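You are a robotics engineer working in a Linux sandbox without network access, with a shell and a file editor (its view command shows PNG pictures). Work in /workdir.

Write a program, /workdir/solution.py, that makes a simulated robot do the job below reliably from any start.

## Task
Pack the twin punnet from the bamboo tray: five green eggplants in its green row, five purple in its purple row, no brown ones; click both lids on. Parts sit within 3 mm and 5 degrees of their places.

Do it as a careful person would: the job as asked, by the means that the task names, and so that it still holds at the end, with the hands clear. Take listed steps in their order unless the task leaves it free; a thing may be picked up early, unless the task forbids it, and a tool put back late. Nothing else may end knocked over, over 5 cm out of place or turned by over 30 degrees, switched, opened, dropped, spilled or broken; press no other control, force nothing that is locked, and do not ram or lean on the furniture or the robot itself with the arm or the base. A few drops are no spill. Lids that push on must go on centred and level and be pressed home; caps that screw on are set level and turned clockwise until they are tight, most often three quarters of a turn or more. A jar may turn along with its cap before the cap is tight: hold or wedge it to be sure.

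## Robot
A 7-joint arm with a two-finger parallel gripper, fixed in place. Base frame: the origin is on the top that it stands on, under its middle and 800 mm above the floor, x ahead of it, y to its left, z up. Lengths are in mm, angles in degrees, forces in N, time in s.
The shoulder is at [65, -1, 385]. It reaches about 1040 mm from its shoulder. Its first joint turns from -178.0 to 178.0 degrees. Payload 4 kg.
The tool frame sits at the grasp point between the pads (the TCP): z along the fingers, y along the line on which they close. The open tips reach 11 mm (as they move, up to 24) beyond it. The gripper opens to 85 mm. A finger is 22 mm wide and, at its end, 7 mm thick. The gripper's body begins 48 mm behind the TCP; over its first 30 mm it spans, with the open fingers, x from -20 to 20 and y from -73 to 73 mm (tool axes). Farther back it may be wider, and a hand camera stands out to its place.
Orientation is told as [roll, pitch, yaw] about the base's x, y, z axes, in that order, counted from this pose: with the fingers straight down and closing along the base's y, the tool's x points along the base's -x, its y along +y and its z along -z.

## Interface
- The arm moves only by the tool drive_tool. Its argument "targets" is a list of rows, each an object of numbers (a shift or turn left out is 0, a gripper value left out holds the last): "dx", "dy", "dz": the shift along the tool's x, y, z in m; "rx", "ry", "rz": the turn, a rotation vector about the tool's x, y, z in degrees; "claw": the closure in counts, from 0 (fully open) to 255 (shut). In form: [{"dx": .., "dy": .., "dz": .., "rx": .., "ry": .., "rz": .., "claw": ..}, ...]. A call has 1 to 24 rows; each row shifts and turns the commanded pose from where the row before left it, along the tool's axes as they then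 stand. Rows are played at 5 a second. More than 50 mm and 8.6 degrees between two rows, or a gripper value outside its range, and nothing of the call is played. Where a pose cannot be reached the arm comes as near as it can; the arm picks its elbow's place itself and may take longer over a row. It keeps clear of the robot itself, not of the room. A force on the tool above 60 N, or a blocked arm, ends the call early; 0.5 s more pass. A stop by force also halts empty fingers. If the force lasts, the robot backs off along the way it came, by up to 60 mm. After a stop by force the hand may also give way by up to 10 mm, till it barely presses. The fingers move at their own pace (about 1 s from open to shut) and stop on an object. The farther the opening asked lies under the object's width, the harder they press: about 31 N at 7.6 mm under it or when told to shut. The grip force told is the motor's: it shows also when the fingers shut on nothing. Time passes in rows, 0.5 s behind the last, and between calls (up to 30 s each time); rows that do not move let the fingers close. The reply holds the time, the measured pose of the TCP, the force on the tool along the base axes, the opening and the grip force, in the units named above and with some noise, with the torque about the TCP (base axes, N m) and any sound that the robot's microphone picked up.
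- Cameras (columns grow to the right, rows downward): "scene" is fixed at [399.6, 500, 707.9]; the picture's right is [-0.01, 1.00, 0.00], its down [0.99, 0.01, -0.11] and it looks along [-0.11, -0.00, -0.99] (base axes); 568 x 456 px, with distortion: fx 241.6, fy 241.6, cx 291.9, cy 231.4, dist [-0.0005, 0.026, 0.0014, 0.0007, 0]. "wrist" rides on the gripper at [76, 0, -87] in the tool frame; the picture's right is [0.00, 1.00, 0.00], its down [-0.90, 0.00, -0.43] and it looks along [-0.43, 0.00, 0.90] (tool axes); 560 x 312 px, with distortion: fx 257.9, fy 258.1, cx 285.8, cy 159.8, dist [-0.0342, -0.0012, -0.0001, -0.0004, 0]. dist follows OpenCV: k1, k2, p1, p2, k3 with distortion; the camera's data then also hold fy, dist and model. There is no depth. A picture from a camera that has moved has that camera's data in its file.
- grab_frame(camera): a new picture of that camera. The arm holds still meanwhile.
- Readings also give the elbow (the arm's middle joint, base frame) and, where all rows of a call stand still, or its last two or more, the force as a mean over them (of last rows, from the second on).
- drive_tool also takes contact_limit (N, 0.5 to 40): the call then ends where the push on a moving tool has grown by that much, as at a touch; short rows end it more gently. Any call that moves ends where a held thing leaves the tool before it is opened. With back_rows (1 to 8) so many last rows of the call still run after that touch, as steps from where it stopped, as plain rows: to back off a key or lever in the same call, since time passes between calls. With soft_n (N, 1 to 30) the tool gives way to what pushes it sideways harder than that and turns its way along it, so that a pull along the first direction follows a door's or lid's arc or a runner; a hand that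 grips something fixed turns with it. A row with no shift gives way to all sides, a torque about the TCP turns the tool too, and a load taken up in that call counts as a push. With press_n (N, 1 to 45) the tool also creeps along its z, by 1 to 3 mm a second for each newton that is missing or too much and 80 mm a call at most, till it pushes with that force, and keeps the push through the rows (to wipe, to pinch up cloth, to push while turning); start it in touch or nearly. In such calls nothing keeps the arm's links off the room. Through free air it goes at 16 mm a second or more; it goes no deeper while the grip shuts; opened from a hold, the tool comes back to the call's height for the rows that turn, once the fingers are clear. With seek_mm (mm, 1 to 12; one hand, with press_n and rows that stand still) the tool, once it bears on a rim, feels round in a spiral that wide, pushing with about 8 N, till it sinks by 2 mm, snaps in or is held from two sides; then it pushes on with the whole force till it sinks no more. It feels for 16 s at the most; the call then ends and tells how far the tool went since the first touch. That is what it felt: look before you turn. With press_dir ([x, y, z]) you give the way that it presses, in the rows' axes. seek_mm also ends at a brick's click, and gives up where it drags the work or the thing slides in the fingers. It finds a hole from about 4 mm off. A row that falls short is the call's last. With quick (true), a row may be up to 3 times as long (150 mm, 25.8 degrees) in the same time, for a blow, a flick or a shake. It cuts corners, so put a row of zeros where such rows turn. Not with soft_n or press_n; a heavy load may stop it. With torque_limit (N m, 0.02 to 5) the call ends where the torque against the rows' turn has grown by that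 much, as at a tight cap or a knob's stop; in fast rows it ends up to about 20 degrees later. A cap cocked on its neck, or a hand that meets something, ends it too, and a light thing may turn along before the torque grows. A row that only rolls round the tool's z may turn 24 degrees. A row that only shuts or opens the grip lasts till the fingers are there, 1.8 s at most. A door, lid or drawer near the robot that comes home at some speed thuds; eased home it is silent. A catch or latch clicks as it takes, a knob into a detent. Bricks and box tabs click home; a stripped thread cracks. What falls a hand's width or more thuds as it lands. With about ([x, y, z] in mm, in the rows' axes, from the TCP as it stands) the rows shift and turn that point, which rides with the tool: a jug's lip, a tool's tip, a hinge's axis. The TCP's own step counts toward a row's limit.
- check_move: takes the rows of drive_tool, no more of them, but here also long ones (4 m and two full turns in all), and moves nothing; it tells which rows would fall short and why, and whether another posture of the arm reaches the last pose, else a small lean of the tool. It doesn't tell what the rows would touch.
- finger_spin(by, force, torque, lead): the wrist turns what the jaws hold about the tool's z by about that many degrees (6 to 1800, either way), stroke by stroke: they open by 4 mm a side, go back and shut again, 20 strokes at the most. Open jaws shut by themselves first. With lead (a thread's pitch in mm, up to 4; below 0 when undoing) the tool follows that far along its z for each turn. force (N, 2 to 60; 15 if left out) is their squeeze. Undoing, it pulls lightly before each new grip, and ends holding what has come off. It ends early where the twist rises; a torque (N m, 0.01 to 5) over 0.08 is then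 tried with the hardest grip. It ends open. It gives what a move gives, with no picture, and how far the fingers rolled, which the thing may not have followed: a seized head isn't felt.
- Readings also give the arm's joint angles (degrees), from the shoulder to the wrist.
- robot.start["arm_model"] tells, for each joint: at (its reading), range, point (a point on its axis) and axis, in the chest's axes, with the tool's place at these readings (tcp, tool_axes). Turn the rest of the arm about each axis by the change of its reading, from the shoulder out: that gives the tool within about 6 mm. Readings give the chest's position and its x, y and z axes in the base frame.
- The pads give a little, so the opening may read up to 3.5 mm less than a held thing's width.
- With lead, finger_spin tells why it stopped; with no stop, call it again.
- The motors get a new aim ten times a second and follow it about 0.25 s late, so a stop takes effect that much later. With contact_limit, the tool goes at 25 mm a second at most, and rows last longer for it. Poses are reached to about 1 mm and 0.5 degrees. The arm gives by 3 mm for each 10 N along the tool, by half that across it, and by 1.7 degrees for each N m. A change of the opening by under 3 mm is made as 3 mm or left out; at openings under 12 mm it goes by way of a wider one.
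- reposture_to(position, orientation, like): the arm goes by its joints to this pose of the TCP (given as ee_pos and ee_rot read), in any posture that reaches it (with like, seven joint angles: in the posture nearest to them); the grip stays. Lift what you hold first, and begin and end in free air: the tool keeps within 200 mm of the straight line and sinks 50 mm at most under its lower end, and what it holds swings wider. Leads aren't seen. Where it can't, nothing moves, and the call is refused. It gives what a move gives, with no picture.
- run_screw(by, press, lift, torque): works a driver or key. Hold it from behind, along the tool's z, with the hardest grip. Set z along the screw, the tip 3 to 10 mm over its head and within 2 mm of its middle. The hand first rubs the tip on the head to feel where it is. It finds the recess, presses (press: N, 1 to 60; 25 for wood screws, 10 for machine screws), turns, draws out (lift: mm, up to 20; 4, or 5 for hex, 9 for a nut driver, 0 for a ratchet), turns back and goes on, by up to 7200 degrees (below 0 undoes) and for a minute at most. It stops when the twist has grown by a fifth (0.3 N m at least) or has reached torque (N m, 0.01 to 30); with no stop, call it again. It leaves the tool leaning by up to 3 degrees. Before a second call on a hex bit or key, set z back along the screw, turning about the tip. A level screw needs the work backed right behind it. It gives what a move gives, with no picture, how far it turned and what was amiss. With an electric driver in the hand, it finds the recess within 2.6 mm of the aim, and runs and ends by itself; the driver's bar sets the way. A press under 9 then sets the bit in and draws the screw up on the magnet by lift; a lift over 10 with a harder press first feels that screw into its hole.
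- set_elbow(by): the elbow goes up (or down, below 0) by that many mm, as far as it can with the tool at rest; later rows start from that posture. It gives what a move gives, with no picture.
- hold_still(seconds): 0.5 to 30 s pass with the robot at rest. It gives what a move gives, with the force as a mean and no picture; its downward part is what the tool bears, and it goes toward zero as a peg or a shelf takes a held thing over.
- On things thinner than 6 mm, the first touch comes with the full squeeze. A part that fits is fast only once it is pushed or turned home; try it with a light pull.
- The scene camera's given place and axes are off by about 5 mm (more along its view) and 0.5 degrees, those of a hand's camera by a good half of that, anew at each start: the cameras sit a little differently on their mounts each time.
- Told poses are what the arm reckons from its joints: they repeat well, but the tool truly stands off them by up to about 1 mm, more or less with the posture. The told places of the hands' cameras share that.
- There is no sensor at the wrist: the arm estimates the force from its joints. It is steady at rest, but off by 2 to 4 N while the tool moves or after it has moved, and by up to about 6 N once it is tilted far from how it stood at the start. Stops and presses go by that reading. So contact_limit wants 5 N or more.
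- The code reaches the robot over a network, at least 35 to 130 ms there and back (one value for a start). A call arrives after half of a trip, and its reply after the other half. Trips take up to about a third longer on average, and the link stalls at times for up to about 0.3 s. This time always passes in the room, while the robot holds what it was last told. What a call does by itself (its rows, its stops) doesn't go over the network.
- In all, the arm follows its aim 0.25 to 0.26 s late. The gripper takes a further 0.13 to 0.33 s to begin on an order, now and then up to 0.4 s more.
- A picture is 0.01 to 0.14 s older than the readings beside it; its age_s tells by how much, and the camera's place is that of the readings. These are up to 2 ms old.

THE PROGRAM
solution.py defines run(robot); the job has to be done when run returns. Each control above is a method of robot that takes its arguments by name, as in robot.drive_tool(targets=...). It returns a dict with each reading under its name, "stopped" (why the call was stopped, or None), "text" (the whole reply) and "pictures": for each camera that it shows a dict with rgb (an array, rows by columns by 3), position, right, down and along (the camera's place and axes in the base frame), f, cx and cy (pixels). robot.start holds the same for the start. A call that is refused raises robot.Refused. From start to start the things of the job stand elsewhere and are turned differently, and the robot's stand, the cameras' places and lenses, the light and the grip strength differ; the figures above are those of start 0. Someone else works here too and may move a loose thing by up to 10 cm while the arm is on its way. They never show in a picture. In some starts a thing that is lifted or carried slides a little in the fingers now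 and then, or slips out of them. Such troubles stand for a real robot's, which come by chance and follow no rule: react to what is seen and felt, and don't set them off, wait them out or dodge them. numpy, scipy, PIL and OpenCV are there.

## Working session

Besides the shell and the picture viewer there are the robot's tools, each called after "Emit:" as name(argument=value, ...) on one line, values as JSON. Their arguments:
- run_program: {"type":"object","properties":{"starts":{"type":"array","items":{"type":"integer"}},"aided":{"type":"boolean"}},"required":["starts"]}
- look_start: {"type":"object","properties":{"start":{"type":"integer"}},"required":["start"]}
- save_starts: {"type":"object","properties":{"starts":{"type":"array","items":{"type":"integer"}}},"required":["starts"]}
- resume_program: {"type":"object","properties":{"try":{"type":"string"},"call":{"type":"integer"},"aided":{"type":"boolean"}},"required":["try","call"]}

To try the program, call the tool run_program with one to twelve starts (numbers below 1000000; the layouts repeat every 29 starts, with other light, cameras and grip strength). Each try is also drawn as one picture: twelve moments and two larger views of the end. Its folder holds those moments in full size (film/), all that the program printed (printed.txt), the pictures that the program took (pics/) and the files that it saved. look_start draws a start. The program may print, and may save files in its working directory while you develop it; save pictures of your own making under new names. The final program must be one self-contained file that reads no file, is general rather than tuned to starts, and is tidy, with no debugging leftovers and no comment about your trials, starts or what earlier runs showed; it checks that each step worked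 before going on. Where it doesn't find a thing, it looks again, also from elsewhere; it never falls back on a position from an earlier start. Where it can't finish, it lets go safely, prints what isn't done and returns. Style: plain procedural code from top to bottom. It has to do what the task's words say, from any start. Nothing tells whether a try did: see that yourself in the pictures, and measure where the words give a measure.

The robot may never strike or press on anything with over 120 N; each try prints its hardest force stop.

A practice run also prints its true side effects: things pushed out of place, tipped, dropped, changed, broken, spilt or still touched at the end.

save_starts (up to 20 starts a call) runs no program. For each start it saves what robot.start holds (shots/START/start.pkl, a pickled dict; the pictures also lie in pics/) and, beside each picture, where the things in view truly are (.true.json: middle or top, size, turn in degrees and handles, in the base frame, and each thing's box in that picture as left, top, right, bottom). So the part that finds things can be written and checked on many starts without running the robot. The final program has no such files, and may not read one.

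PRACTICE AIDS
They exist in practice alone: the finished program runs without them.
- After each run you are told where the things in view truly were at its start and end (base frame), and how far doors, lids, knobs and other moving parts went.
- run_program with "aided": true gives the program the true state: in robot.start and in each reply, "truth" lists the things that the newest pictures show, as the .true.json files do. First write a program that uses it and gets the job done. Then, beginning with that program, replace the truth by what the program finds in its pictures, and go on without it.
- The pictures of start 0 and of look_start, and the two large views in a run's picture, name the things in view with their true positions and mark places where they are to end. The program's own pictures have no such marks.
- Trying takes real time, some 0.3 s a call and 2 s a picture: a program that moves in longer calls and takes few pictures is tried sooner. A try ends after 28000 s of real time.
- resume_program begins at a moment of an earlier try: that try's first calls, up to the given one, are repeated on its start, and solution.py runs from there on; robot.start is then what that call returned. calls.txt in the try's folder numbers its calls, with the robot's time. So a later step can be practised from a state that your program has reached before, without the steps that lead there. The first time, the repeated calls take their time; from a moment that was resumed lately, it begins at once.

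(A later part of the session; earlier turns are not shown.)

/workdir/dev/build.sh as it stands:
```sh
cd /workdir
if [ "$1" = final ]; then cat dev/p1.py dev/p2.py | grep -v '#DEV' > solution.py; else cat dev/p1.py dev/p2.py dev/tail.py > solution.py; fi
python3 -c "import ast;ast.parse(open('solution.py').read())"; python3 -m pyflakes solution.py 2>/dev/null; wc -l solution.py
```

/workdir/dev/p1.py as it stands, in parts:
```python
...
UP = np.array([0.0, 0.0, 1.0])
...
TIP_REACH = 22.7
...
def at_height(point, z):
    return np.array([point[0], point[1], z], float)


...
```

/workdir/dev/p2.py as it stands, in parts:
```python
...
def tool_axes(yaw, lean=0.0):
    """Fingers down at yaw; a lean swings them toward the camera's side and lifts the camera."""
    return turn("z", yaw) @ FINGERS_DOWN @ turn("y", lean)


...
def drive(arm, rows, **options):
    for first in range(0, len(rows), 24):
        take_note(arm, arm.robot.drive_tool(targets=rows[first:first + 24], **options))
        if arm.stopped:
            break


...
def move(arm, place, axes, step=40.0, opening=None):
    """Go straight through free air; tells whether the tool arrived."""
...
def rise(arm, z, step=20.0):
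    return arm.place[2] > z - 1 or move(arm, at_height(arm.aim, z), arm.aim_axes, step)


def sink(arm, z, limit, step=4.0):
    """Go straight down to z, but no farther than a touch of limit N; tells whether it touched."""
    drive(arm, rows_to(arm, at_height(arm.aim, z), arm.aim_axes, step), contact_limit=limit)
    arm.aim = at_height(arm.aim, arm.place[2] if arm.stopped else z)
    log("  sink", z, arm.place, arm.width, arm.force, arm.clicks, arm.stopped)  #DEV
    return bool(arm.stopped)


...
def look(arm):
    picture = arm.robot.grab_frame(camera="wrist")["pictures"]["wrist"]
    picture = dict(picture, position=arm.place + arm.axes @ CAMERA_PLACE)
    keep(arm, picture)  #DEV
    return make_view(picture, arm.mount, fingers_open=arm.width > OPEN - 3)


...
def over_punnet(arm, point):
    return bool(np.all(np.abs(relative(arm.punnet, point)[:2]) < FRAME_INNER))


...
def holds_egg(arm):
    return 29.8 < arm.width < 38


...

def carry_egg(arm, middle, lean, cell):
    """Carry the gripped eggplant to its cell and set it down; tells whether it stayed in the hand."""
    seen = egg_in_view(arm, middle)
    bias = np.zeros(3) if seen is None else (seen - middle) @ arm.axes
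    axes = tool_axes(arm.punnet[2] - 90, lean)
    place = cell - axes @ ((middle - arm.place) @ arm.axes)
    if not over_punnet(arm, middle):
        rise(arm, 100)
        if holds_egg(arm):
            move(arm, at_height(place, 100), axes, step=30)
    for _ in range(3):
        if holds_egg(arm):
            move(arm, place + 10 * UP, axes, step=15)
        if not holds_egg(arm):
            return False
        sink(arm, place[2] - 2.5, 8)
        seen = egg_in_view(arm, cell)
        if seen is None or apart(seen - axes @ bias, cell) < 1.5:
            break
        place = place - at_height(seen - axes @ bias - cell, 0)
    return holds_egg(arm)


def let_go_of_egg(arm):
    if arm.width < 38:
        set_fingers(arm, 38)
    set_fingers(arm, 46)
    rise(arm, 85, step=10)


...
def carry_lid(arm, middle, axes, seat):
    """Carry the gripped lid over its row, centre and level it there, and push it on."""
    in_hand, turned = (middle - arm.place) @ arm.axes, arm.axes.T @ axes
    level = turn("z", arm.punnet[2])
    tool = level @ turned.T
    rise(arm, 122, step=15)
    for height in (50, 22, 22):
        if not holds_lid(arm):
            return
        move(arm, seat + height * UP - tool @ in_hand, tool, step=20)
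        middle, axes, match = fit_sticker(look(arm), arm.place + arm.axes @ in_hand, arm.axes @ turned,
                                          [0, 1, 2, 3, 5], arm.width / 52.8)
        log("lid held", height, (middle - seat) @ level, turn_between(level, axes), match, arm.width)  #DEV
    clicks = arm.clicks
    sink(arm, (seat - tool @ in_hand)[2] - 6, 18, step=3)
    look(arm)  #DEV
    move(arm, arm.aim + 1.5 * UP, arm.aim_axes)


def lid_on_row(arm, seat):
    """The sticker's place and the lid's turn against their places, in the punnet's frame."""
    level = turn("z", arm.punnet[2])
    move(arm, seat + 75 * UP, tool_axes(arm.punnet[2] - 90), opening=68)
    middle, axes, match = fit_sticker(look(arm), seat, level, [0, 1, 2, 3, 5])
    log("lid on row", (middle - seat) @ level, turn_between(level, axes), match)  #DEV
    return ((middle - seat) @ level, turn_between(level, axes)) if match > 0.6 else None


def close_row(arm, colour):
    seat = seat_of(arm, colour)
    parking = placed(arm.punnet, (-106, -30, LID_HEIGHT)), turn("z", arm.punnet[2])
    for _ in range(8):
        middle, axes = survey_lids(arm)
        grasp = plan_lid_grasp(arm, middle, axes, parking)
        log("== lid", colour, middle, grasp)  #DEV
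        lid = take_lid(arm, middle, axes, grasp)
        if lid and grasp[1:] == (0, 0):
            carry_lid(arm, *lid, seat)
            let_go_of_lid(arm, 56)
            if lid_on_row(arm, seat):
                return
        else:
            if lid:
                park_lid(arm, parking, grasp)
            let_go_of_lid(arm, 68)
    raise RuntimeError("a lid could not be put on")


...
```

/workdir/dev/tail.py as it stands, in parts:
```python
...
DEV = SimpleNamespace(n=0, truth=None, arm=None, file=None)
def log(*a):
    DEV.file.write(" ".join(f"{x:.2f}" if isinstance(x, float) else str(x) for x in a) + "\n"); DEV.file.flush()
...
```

Emit:
run_program(starts=[0], aided=true)

```text
start 0: the program ran to its end; ended at 404 s after 359 calls; force stops 0; side effects: none; picture: runs/011_start0/film.png
truly, at the start (base frame, mm): trimmed eggplant middle [481.0, 580.0, 24.0], turned 18.0 degrees; trimmed eggplant middle [446.0, 538.0, 24.0], turned 158.0 degrees; trimmed eggplant middle [412.0, 492.0, 24.0], turned -17.0 degrees; trimmed eggplant middle [493.0, 502.0, 24.0], turned 52.0 degrees; trimmed eggplant middle [457.0, 456.0, 24.0], turned 44.0 degrees; trimmed eggplant middle [578.0, 508.0, 24.0], turned -97.0 degrees; trimmed eggplant middle [540.0, 464.0, 24.0], turned -44.0 degrees; trimmed eggplant middle [503.0, 415.0, 24.0], turned 130.0 degrees; trimmed eggplant middle [583.0, 428.0, 24.0], turned -157.0 degrees; trimmed eggplant middle [548.0, 383.0, 24.0], turned -131.0 degrees; punnet lid middle [322.0, 226.0, 21.0], turned -135.0 degrees; punnet lid middle [240.0, 172.0, 21.0], turned -130.0 degrees; twin punnet middle [379.0, 332.0, 18.0], turned -135.0 degrees
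truly, at the end (base frame, mm): trimmed eggplant middle [341.0, 414.0, 31.0], turned 18.0 degrees; trimmed eggplant middle [358.0, 310.0, 31.0], turned 158.0 degrees; trimmed eggplant middle [461.0, 294.0, 31.0], turned -17.0 degrees; trimmed eggplant middle [326.0, 342.0, 31.0], turned 52.0 degrees; trimmed eggplant middle [431.0, 324.0, 31.0], turned 45.0 degrees; trimmed eggplant middle [297.0, 370.0, 31.0], turned -8.0 degrees; trimmed eggplant middle [400.0, 355.0, 31.0], turned -44.0 degrees; trimmed eggplant middle [416.0, 250.0, 31.0], turned 130.0 degrees; trimmed eggplant middle [370.0, 384.0, 31.0], turned -157.0 degrees; trimmed eggplant middle [385.0, 281.0, 31.0], turned -130.0 degrees; punnet lid middle [400.0, 355.0, 39.0], turned -135.0 degrees; punnet lid middle [357.0, 311.0, 40.0], turned -135.0 degrees; twin punnet middle [378.0, 333.0, 18.0], turned -135.0 degrees; bamboo tray middle [516.0, 481.0, 8.0], turned -128.0 degrees; spoiled eggplant middle [530.0, 546.0, 24.0], turned 151.0 degrees; spoiled eggplant middle [620.0, 472.0, 24.0], turned 180.0 degrees
truly, parts that move: scale needle turns from -60 (shut) to 410 (open) degrees: -0 at the start, -0 to -0 on the way, -0 at the end
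```

```bash
cd /workdir; ls runs | tail -3; grep -v '^  move' runs/011_start0/log.txt | sed -n '1,45p' | cut -c1-220; echo ...; grep -n '== lid' runs/011_start0/log.txt
```

```text
010_start7
010_start8
011_start0
  pic 0 call 3 
  pic 1 call 5 
  pic 2 call 7 
  pic 3 call 9 []
  pic 4 call 11 
  pic 5 call 13 
  pic 6 call 15 
  pic 7 call 17 
punnet [379.  331.6  44.9] [-0.7  3.2  2.2  0.1 -0.   0.1] 121.55
  pic 8 call 19 
survey [(1, [136.0, 90.0]), (1, [247.0, 104.0]), (1, [212.0, -77.0]), (1, [143.0, 33.0]), (1, [207.0, -21.0]), (-1, [266.0, -17.0]), (-1, [155.0, -84.0]), (-1, [193.0, 98.0]), (-1, [201.0, 40.0]), (-1, [146.0, -29.0])]
== egg 1 [412.1 491.4  23. ] to [460.9 293.2  30. ]
  pic 9 call 21 [('ant', [457.0, 456.0, 24.0], 44.0, 3)]
aim 1.00 [411.9 491.4  23. ]
  pic 10 call 23 [('ant', [412.0, 492.0, 24.0], -17.0, 3)]
aim 1.00 [411.9 491.5  23. ]
meet [412.  491.4  22.6] 0.04
  sink 42.00 [411.6 491.6  41.4] 47.30 [ 0.7 -1.   0.4] 0 None
gripped [411.9 491.5  23. ] [412.6 491.3  42.1] 32.40
  pic 11 call 27 [('ant', [412.0, 492.0, 24.0], -17.0, 4)]
egg 0.75 [0.3 1.3]
  sink 46.60 [462.4 293.1  49.1] 32.40 [-0.9 -2.2  5.4] 0 None
  pic 12 call 32 [('ant', [462.0, 294.0, 31.0], -17.0, 4)]
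egg 0.61 [0.3 0.4]
  pic 13 call 38 []
egg 1.00 [ 0.9 -0.7]
== egg 1 [457.  455.8  23. ] to [430.9 323.3  30. ]
  pic 14 call 40 [('ant', [503.0, 415.0, 24.0], 130.0, 3)]
aim 1.00 [457.1 455.8  23. ]
  pic 15 call 42 [('ant', [457.0, 456.0, 24.0], 44.0, 3)]
aim 1.00 [457.1 455.8  23. ]
meet [457.2 455.8  22.9] 0.01
  sink 42.00 [456.7 455.7  41.8] 48.50 [-0.5  0.1 -1. ] 0 None
gripped [457.1 455.8  23. ] [456.6 455.6  42. ] 32.90
  pic 16 call 46 [('ant', [456.0, 456.0, 24.0], 45.0, 3)]
egg 0.81 [-0.6  0.2]
  sink 46.50 [431.1 324.   48.7] 32.90 [-1.4 -1.4  4. ] 0 None
  pic 17 call 51 [('ant', [431.0, 324.0, 31.0], 45.0, 3)]
egg 0.62 [1.5 0.8]
  sink 46.50 [429.9 321.5  48.8] 32.90 [1.2 0.8 4.5] 0 None
  pic 18 call 54 [('ant', [430.0, 322.0, 31.0], 45.0, 3)]
egg 0.57 [-1.6 -0.3]
  pic 19 call 60 [('ant', [461.0, 294.0, 31.0], -17.0, 3)]
egg 0.78 [-2.4 -0.4]
  sink 49.00 [429.7 321.1  48.7] 45.60 [ 0.2 -1.  -1. ] 0 None
...
361:== lid 1 [321.9 224.9  41. ] (-90, 0, 0)
395:== lid -1 [239.8 171.4  41. ] (-90, 5, 0)
411:== lid -1 [323.6 235.6  41. ] (-90, 0, 0)
```

```bash
cd /workdir; awk '/^stickers/{f=1} f' runs/011_start0/log.txt | cut -c1-200
```

```text
stickers [([-212.0, -15.0], np.float64(0.97)), ([-116.0, -35.0], np.float64(0.97))]
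== lid 1 [321.9 224.9  41. ] (-90, 0, 0)
  move [321.9 224.9 266.3] [0.8 0.4 0.3] [ 0.   0.1 -0.2] 68.40 [ 0.1 -1.3 -0.3] None
  move [321.9 224.9  96. ] [-0.6  0.5  0.3] [ 0.1  0.2 -0.2] 68.40 [ 1.4  0.7 -0.3] None
  pic 82 call 298 [('lid', [322.0, 226.0, 21.0], -135.0, 0)]
lid seen [ 0.8 -0.1  0. ] [ 0.   0.  -0.1] 0.95
  move [322.7 224.8  76. ] [-0.  -0.1  0. ] [ 0.1  0.1 -0.2] 68.40 [-1.8 -1.1  0.6] None
  sink 51.00 [322.8 224.8  51.2] 68.40 [0.  0.7 0.5] 0 None
lid gripped [323.1 225.   52.1] 46.80
  pic 83 call 302 [('lid', [322.0, 226.0, 21.0], -136.0, 0)]
  move [322.7 224.8 122. ] [0.3 0.4 0.2] [0.1 0.1 0.1] 46.80 [0.8 2.9 0.6] None
  move [401.3 353.7 120.1] [ 0.2 -0.1  0.9] [ 0.2  0.1 -0. ] 46.80 [-0.6  0.6  0.2] None
  pic 84 call 305 [('ant', [400.0, 355.0, 31.0], -44.0, 3), ('lid', [400.0, 355.0, 89.0], -135.0, 0)]
lid held 50 [ 0.2 -1.1 50. ] [-0.4  0.2  0.1] 0.94 46.80
  move [401.3 353.7  92.1] [0.  0.3 0. ] [-0.2 -0.3 -0. ] 52.80 [-0.6 -1.  -0.5] None
  pic 85 call 307 [('ant', [400.0, 355.0, 31.0], -44.0, 3), ('lid', [400.0, 355.0, 62.0], -135.0, 0)]
lid held 22 [ 0.3 -0.1 22.6] [-0.4 -0.2  0. ] 0.95 52.80
  move [401.3 353.7  92.1] [ 0.   0.3 -0.1] [-0.2 -0.3 -0. ] 52.80 [-0.6 -1.  -0.5] None
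  pic 86 call 309 [('ant', [400.0, 355.0, 31.0], -44.0, 3), ('lid', [400.0, 355.0, 61.0], -135.0, 0)]
lid held 22 [ 0.3 -0.1 22.6] [-0.4 -0.2  0. ] 0.95 52.80
  ## heard: snap
  sink 64.10 [402.1 354.   69.6] 52.80 [ 1.8 -0.3 10.2] 1 None
  pic 87 call 311 [('ant', [401.0, 355.0, 31.0], -44.0, 3), ('lid', [401.0, 355.0, 39.0], -135.0, 0)]
  move [401.3 353.8  65.6] [0.6 0.3 3.5] [ 0.2  0.1 -0. ] 52.80 [1.  0.  8.6] None
  move [401.3 353.8  65.6] [0.9 0.1 3.5] [ 0.1  0.1 -0. ] 52.80 [ 1.4 -0.2 15.8] None
  move [401.3 353.8  65.6] [0.9 0.2 3.4] [ 0.1  0.1 -0. ] 52.80 [ 1.7 -1.4 21.4] None
  move [402.2 354.  125. ] [-2.  -0.8 -9.7] [0. 0. 0.] 55.20 [ 0.7 -1.1 -1.6] None
  move [402.2 354.  125. ] [-0.5 -0.5 -0.3] [0. 0. 0.] 55.20 [-0.3 -0.9 -0.8] None
  move [400.9 353.5 134. ] [-0.3 -0.3 -0.3] [-0.3 -0.2  0.1] 67.90 [-0.1  0.6 -0.8] None
  pic 88 call 319 [('ant', [400.0, 355.0, 31.0], -44.0, 3), ('lid', [400.0, 354.0, 39.0], -135.0, 0)]
lid on row [-0.3 -0.3 -0.5] [ 0.7  0.  -0.1] 0.95
  move [316.5 153.4 266.4] [-1.3 -0.8 -0.5] [-0.1  0.  -0.2] 85.20 [ 1.2 -1.1 -0.2] None
  move [316.5 153.4 266.4] [ 0.9  0.6 -0.7] [-0.2  0.1  0.2] 85.20 [0.4 0.2 0.8] None
  pic 89 call 322 
stickers [([-212.0, -15.0], np.float64(0.97))]
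== lid -1 [239.8 171.4  41. ] (-90, 5, 0)
  move [241.1 170.2 265.7] [ 0.8 -0.  -0.2] [-0.2  0.1 -0.2] 67.90 [ 0.1 -1.1 -0.1] None
  move [241.1 170.2  95.9] [ 0.6  0.9 -0.3] [-0.1  0.2 -0.1] 67.90 [ 0.  -0.7 -0.8] None
  pic 90 call 325 [('lid', [240.0, 172.0, 21.0], -130.0, 0)]
lid seen [1. 0. 0.] [ 0.   0.  -0.2] 0.93
  move [242.1 170.3  75.9] [ 0.5 -0.3 -0. ] [ 0.3 -0.1  0.2] 67.90 [ 2.2 -1.   0.8] None
  sink 50.92 [242.7 170.8  50.7] 67.90 [-0.2  2.   0. ] 1 None
lid gripped [242.6 170.4  51.7] 47.30
  pic 91 call 329 [('lid', [240.0, 173.0, 21.0], -130.0, 0)]
  move [242.2 170.2  55.7] [ 0.2 -0.1 -0.1] [ 0.2 -0.1  0.2] 47.30 [-0.9  0.  -1.6] None
  move [326.2 234.3  54.9] [-0.1 -0.1 -0.2] [-0.   0.1  0.1] 47.30 [ 0.6 -2.3 -1.4] None
  sink 50.92 [326.  234.   51.7] 47.30 [-0.3 -1.1  2.4] 1 None
  move [326.2 234.3 125. ] [ 0.2 -0.2  0.4] [-0.   0.1  0.1] 67.90 [ 1.2 -0.1  0. ] None
  move [316.5 153.4 266.4] [-0.2 -0.3  0.4] [-0.2 -0.2  0.1] 84.70 [ 1.6 -1.9  1.5] None
  pic 92 call 336 
stickers [([-107.0, -29.0], np.float64(0.97))]
== lid -1 [323.6 235.6  41. ] (-90, 0, 0)
  move [323.6 235.6 266.8] [ 0.8 -0.1  0.4] [-0.1  0.1  0.2] 67.90 [ 0.8 -0.9 -0.7] None
  move [323.6 235.6  96. ] [ 0.2 -0.4 -0.5] [ 0.1  0.2 -0.2] 67.90 [ 1.2 -2.  -0.1] None
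  pic 93 call 339 [('lid', [324.0, 237.0, 21.0], -135.0, 0)]
lid seen [ 0.5 -0.3  0. ] [0.  0.  0.1] 0.94
  move [324.2 235.3  76. ] [-0.5 -0.3  0.2] [ 0.1  0.2 -0.1] 67.90 [-0.8 -2.   1.2] None
  sink 51.00 [324.3 234.9  51.4] 67.90 [ 1.6 -0.4  0.8] 1 None
lid gripped [324.5 235.   51.9] 47.30
  pic 94 call 343 [('lid', [323.0, 236.0, 21.0], -135.0, 0)]
  move [324.  235.2 122. ] [ 0.4 -0.2 -0.3] [0.1 0.2 0.1] 46.80 [-0.2  1.6 -0.5] None
  move [357.3 309.4 119.9] [0.2 0.3 0.1] [-0.  0.  0.] 46.80 [-0.1  0.8 -0.3] None
  pic 95 call 346 [('ant', [357.0, 310.0, 31.0], 158.0, 3), ('lid', [356.0, 311.0, 89.0], -135.0, 0)]
lid held 50 [-0.  -0.5 50. ] [ 0.  -0.   0.1] 0.94 46.80
  move [357.3 309.4  91.9] [ 0.2 -0.5  0.5] [-0.1 -0.4  0.1] 52.80 [-0.8  0.6  0. ] None
  pic 96 call 348 [('ant', [357.0, 310.0, 31.0], 158.0, 3), ('lid', [357.0, 310.0, 62.0], -135.0, 0)]
lid held 22 [-0.5 -1.4 22.9] [-0.9 -0.1 -0.1] 0.95 52.80
  move [357.3 309.4  91.9] [0.4 0.5 0.2] [-0.1 -0.4  0.1] 52.80 [-0.9  0.5  0.7] None
  pic 97 call 350 [('ant', [357.0, 310.0, 31.0], 158.0, 3), ('lid', [357.0, 311.0, 62.0], -135.0, 0)]
lid held 22 [ 0.3 -0.6 22.9] [-0.5 -0.1 -0. ] 0.95 52.80
  sink 63.90 [357.9 309.5  73.4] 52.80 [0.7 0.1 0.3] 1 stopped in row 10: the force on the tool changed by as much as was asked; the commanded pose now lies on the row's line, as far along as the tool
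  pic 98 call 352 [('ant', [358.0, 310.0, 31.0], 158.0, 3), ('lid', [357.0, 311.0, 43.0], -135.0, 1)]
  move [357.4 309.5  74.9] [ 0.4 -0.  -0.8] [ 0.1  0.  -0. ] 52.80 [ 0.5  1.3 -1.8] None
  move [357.5 309.5 125. ] [0.2 0.3 0.2] [ 0.1  0.  -0. ] 55.20 [-0.1 -1.  -1.8] None
  move [357.  309.7 134. ] [ 0.1  0.4 -0.2] [ 0.1  0.1 -0. ] 67.90 [ 0.5  0.9 -1. ] None
  pic 99 call 357 [('ant', [358.0, 310.0, 31.0], 158.0, 3), ('lid', [357.0, 311.0, 40.0], -135.0, 0)]
lid on row [ 0.  -0.3  0.8] [ 0.9  0.  -0.2] 0.95
  move [357.  309.8 200. ] [ 0.6 -0.2  0. ] [-0.   0.1 -0. ] 67.90 [ 0.3 -0.8  0.1] None
  pic 100 call 359 
```

View /workdir/runs/011_start0/film.png

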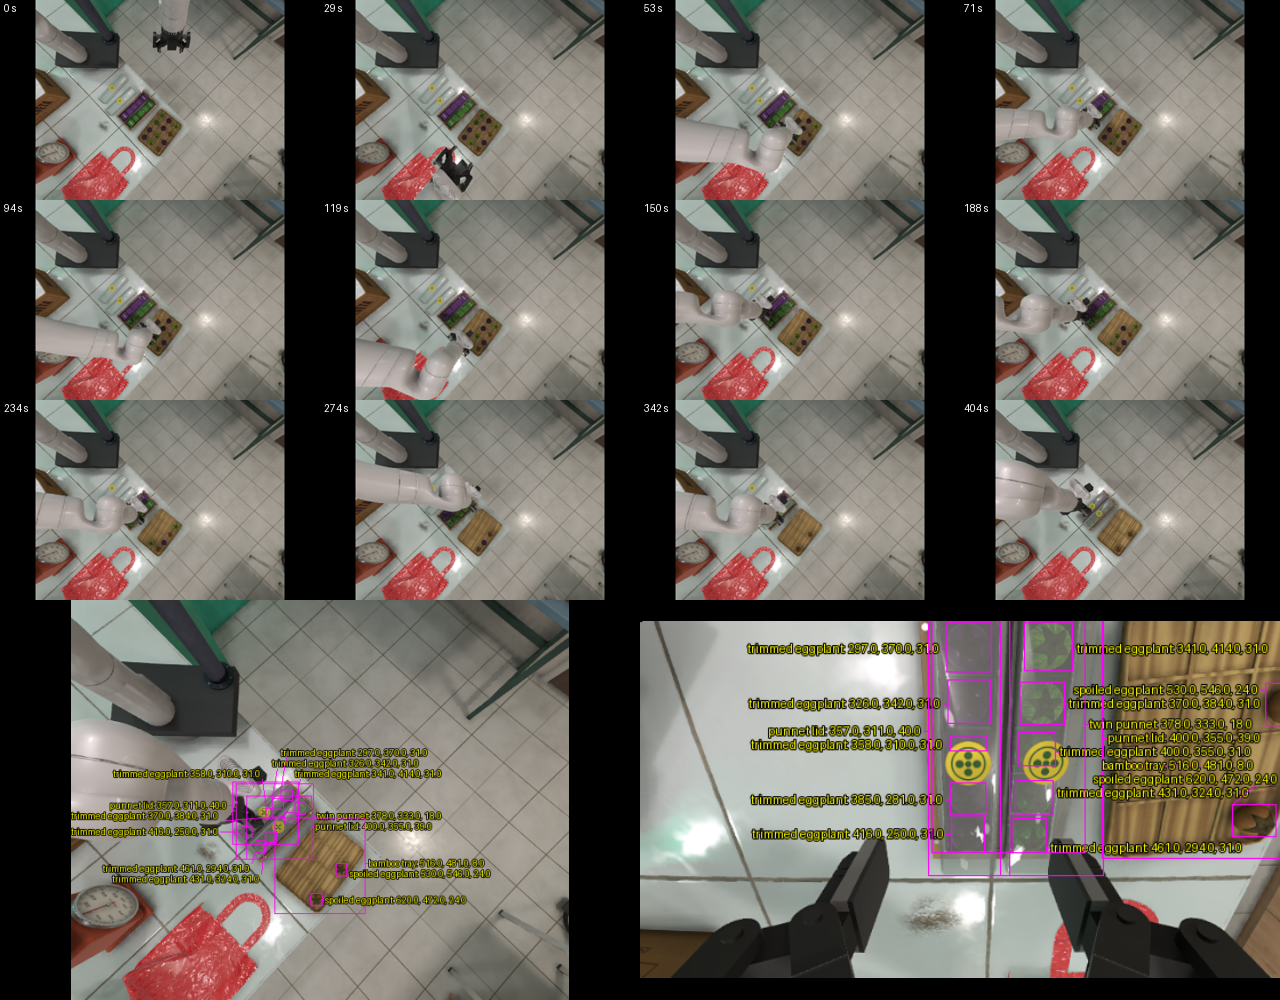

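```bash
cd /workdir; cat > dev/mont.py <<'E'
import sys,pickle,cv2,numpy as np,os
def load(f):
    if f.endswith('pkl'):
        r=pickle.load(open(f,'rb'))
        if 'pictures' in r: r=list(r['pictures'].values())[0]
        if 'picture' in r: r=r['picture']
        return np.array(r['rgb'])[...,::-1].copy()
    return cv2.imread(f)
out=sys.argv[1];k=float(sys.argv[2]);nc=int(sys.argv[3]);ims=[]
crop=[int(x) for x in os.environ['CROP'].split(',')] if 'CROP' in os.environ else None
for f in sys.argv[4:]:
    im=load(f)
    if crop: im=im[crop[1]:crop[3],crop[0]:crop[2]]
    im=cv2.resize(im,None,fx=k,fy=k,interpolation=cv2.INTER_CUBIC)
    cv2.putText(im,'/'.join(f.split('/')[-2:]).replace('.pkl','').replace('start','s'),(5,14),0,0.45,(0,255,255),1);ims.append(im)
H=max(i.shape[0] for i in ims);W=max(i.shape[1] for i in ims)
ims=[cv2.copyMakeBorder(i,0,H-i.shape[0],0,W-i.shape[1],0) for i in ims]
while len(ims)%nc: ims.append(np.zeros_like(ims[0]))
cv2.imwrite(out,np.vstack([np.hstack(ims[i:i+nc]) for i in range(0,len(ims),nc)]))
E
R=runs/011_start0; python3 dev/mont.py dev/a.png 1.2 2 $R/097.pkl $R/098.pkl $R/018.pkl $R/019.pkl; grep -E '^egg|^== egg' $R/log.txt | sed 's/== egg.*/\n/' | tr '\n' ' ' | sed 's/   */ /g; s/egg/|/g'; grep -c . $R/log.txt; grep -A3 -B1 'call 351\|^351' $R/calls.txt | cut -c1-400 | head
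```

```text
 | 0.75 [0.3 1.3] | 0.61 [0.3 0.4] | 1.00 [ 0.9 -0.7] | 0.81 [-0.6 0.2] | 0.62 [1.5 0.8] | 0.57 [-1.6 -0.3] | 0.78 [-2.4 -0.4] | 0.64 [ 1.8 -0.3] | 0.60 [ 2.3 -0.3] | 0.88 [ 1.5 -0.1] | 0.79 [0.1 0.5] | 0.60 [0.2 1.4] | 0.69 [-0.3 0.7] | 0.81 [-0.2 0.6] | 0.60 [-1.5 -2.9] | 0.57 [-1.4 7.5] | 0.62 [ 2.4 -3.5] | 0.83 [ 1.4 -4.2] | 0.65 [-0.2 0.6] | 0.61 [-0.7 -2.1] | 0.60 [-0.8 0.4] | 0.60 [-0.4 2.5] | 0.60 [-1.6 -1.8] | 0.61 [-1.2 -1.9] | 0.57 [-0.3 0.2] | 0.88 [0.1 0.1] | 0.56 [ 0.5 -0.8] | 0.85 [ 1.3 -1.7] | 0.89 [0.4 0.4] | 0.51 [-1.6 4.1] | 0.54 [ 2.5 -4. ] | 0.47 [-0.9 6.6] | 0.54 [0.2 0.6] | 0.74 [0.4 1.2] | 0.62 [1.1 2.1] | 0.97 [1.1 0.7] | 0.61 [0. 1.] | 0.69 [-0.1 -1. ] | 0.69 [0.4 2.7] | 0.64 [0.6 0.3] | 0.93 [ 0.1 -0.4] | 0.68 [-0.5 1.9] | 0.57 [0.1 1.2] | 0.97 [ 0.5 -0. ] | 0.83 [ 0.1 -0.3] | 0.61 [-0.6 -2.9] | 0.54 [-1.4 6.9] | 0.62 [ 0.4 -0.5] | 0.71 [ 4.3 -4.5] | 0.62 [-0.8 -2.1] | 0.68 [-1. -2.8] | 0.83 [-0.6 -1.1] 438
350 393.8 s grab_frame
351 396.7 s drive_tool
352 396.7 s grab_frame
353 397.7 s drive_tool
354 399.1 s drive_tool
```

View /workdir/dev/a.png

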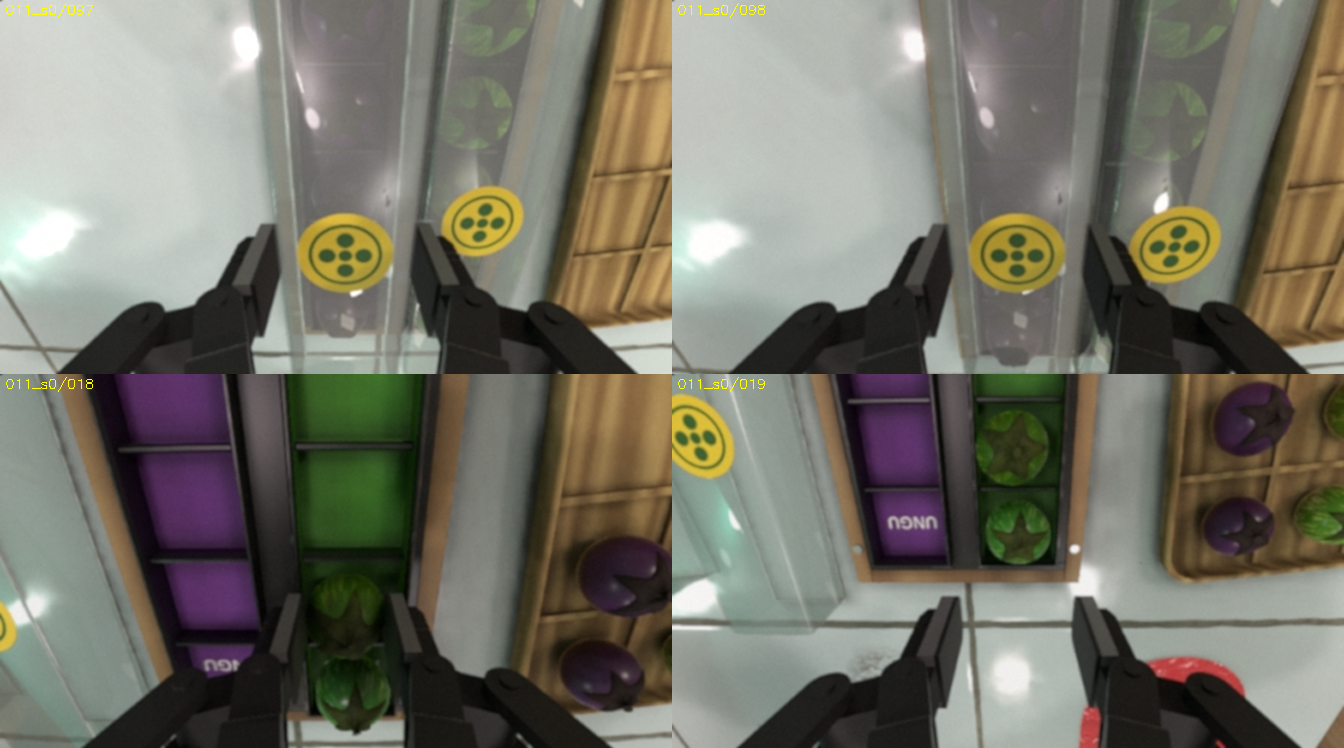

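```bash
cd /workdir; python3 - <<'E'
s=open('dev/p2.py').read()
def sub(a,b,new):
    global s
    i=s.index(a);j=s.index(b,i);s=s[:i]+new+s[j:]
s=s.replace('''        if arm.stopped:
            break
    return False''','''        if arm.stopped and "left the tool" not in arm.stopped:
            break
    return False''')
s=s.replace('def sink(arm, z, limit, step=4.0):\n    """Go straight down to z,','def glide(arm, z, limit, step=4.0):\n    """Go straight down or up to z,').replace('sink(arm','glide(arm')
s=s.replace('arm.clicks, arm.stopped)  #DEV','arm.clicks, (arm.stopped or "")[:60])  #DEV')
sub('def carry_egg','def let_go_of_egg','''def carry_egg(arm, middle, lean, cell):
    """Carry the gripped eggplant to its cell and set it down; tells whether it stayed in the hand."""
    look(arm)  #DEV
    axes = tool_axes(arm.punnet[2] - 90, lean)
    place = cell - axes @ ((middle - arm.place) @ arm.axes)
    if not over_punnet(arm, middle):
        rise(arm, 100)
        if holds_egg(arm):
            move(arm, at_height(place, 100), axes, step=30)
    if holds_egg(arm):
        move(arm, place + 12 * UP, axes, step=15)
        log("held")  #DEV
        look(arm)  #DEV
    if holds_egg(arm):
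        glide(arm, place[2] - 1, 8)
    return holds_egg(arm)


''')
sub('    clicks = arm.clicks\n','def lid_on_row','''    glide(arm, (seat - tool @ in_hand)[2] + 1, 7, step=2)
    look(arm)  #DEV
    glide(arm, arm.place[2] + 1, 20)


def press_lid(arm, seat):
    """Press on the lid's top with the fingertips until it clicks; tells whether it did."""
    clicks = arm.clicks
    for limit in (20, 28, 36):
        move(arm, seat + (TIP_REACH + 10) * UP, tool_axes(arm.punnet[2] - 90), step=20, opening=20)
        glide(arm, seat[2] + TIP_REACH - 14, limit, step=2)
        if arm.clicks > clicks:
            break
    return arm.clicks > clicks


''')
s=s.replace('''            if lid_on_row(arm, seat):
                return
''','''            if lid_on_row(arm, seat):
                press_lid(arm, seat)
                lid_on_row(arm, seat)
                return
''')
open('dev/p2.py','w').write(s)
E
sh dev/build.sh
cat > dev/sum.py <<'E'
import sys,re,glob,os
for d in sorted(glob.glob(f'/workdir/runs/{sys.argv[1]}_start*'),key=lambda d:int(d.split('start')[-1])):
    L=open(d+'/log.txt').read()
    P=open(d+'/printed.txt').read().strip()
    print(d.split('/')[-1],'eggs',L.count('== egg'),'grips',len(re.findall('^gripped',L,re.M)),'fail',L.count('!! '),'lids',re.findall(r'== lid.*(\(.*\))',L),'heard',re.findall('## heard: (.*)',L),'left',L.count('left the tool'),P[-200:])
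E
```

```text
928 solution.py
```

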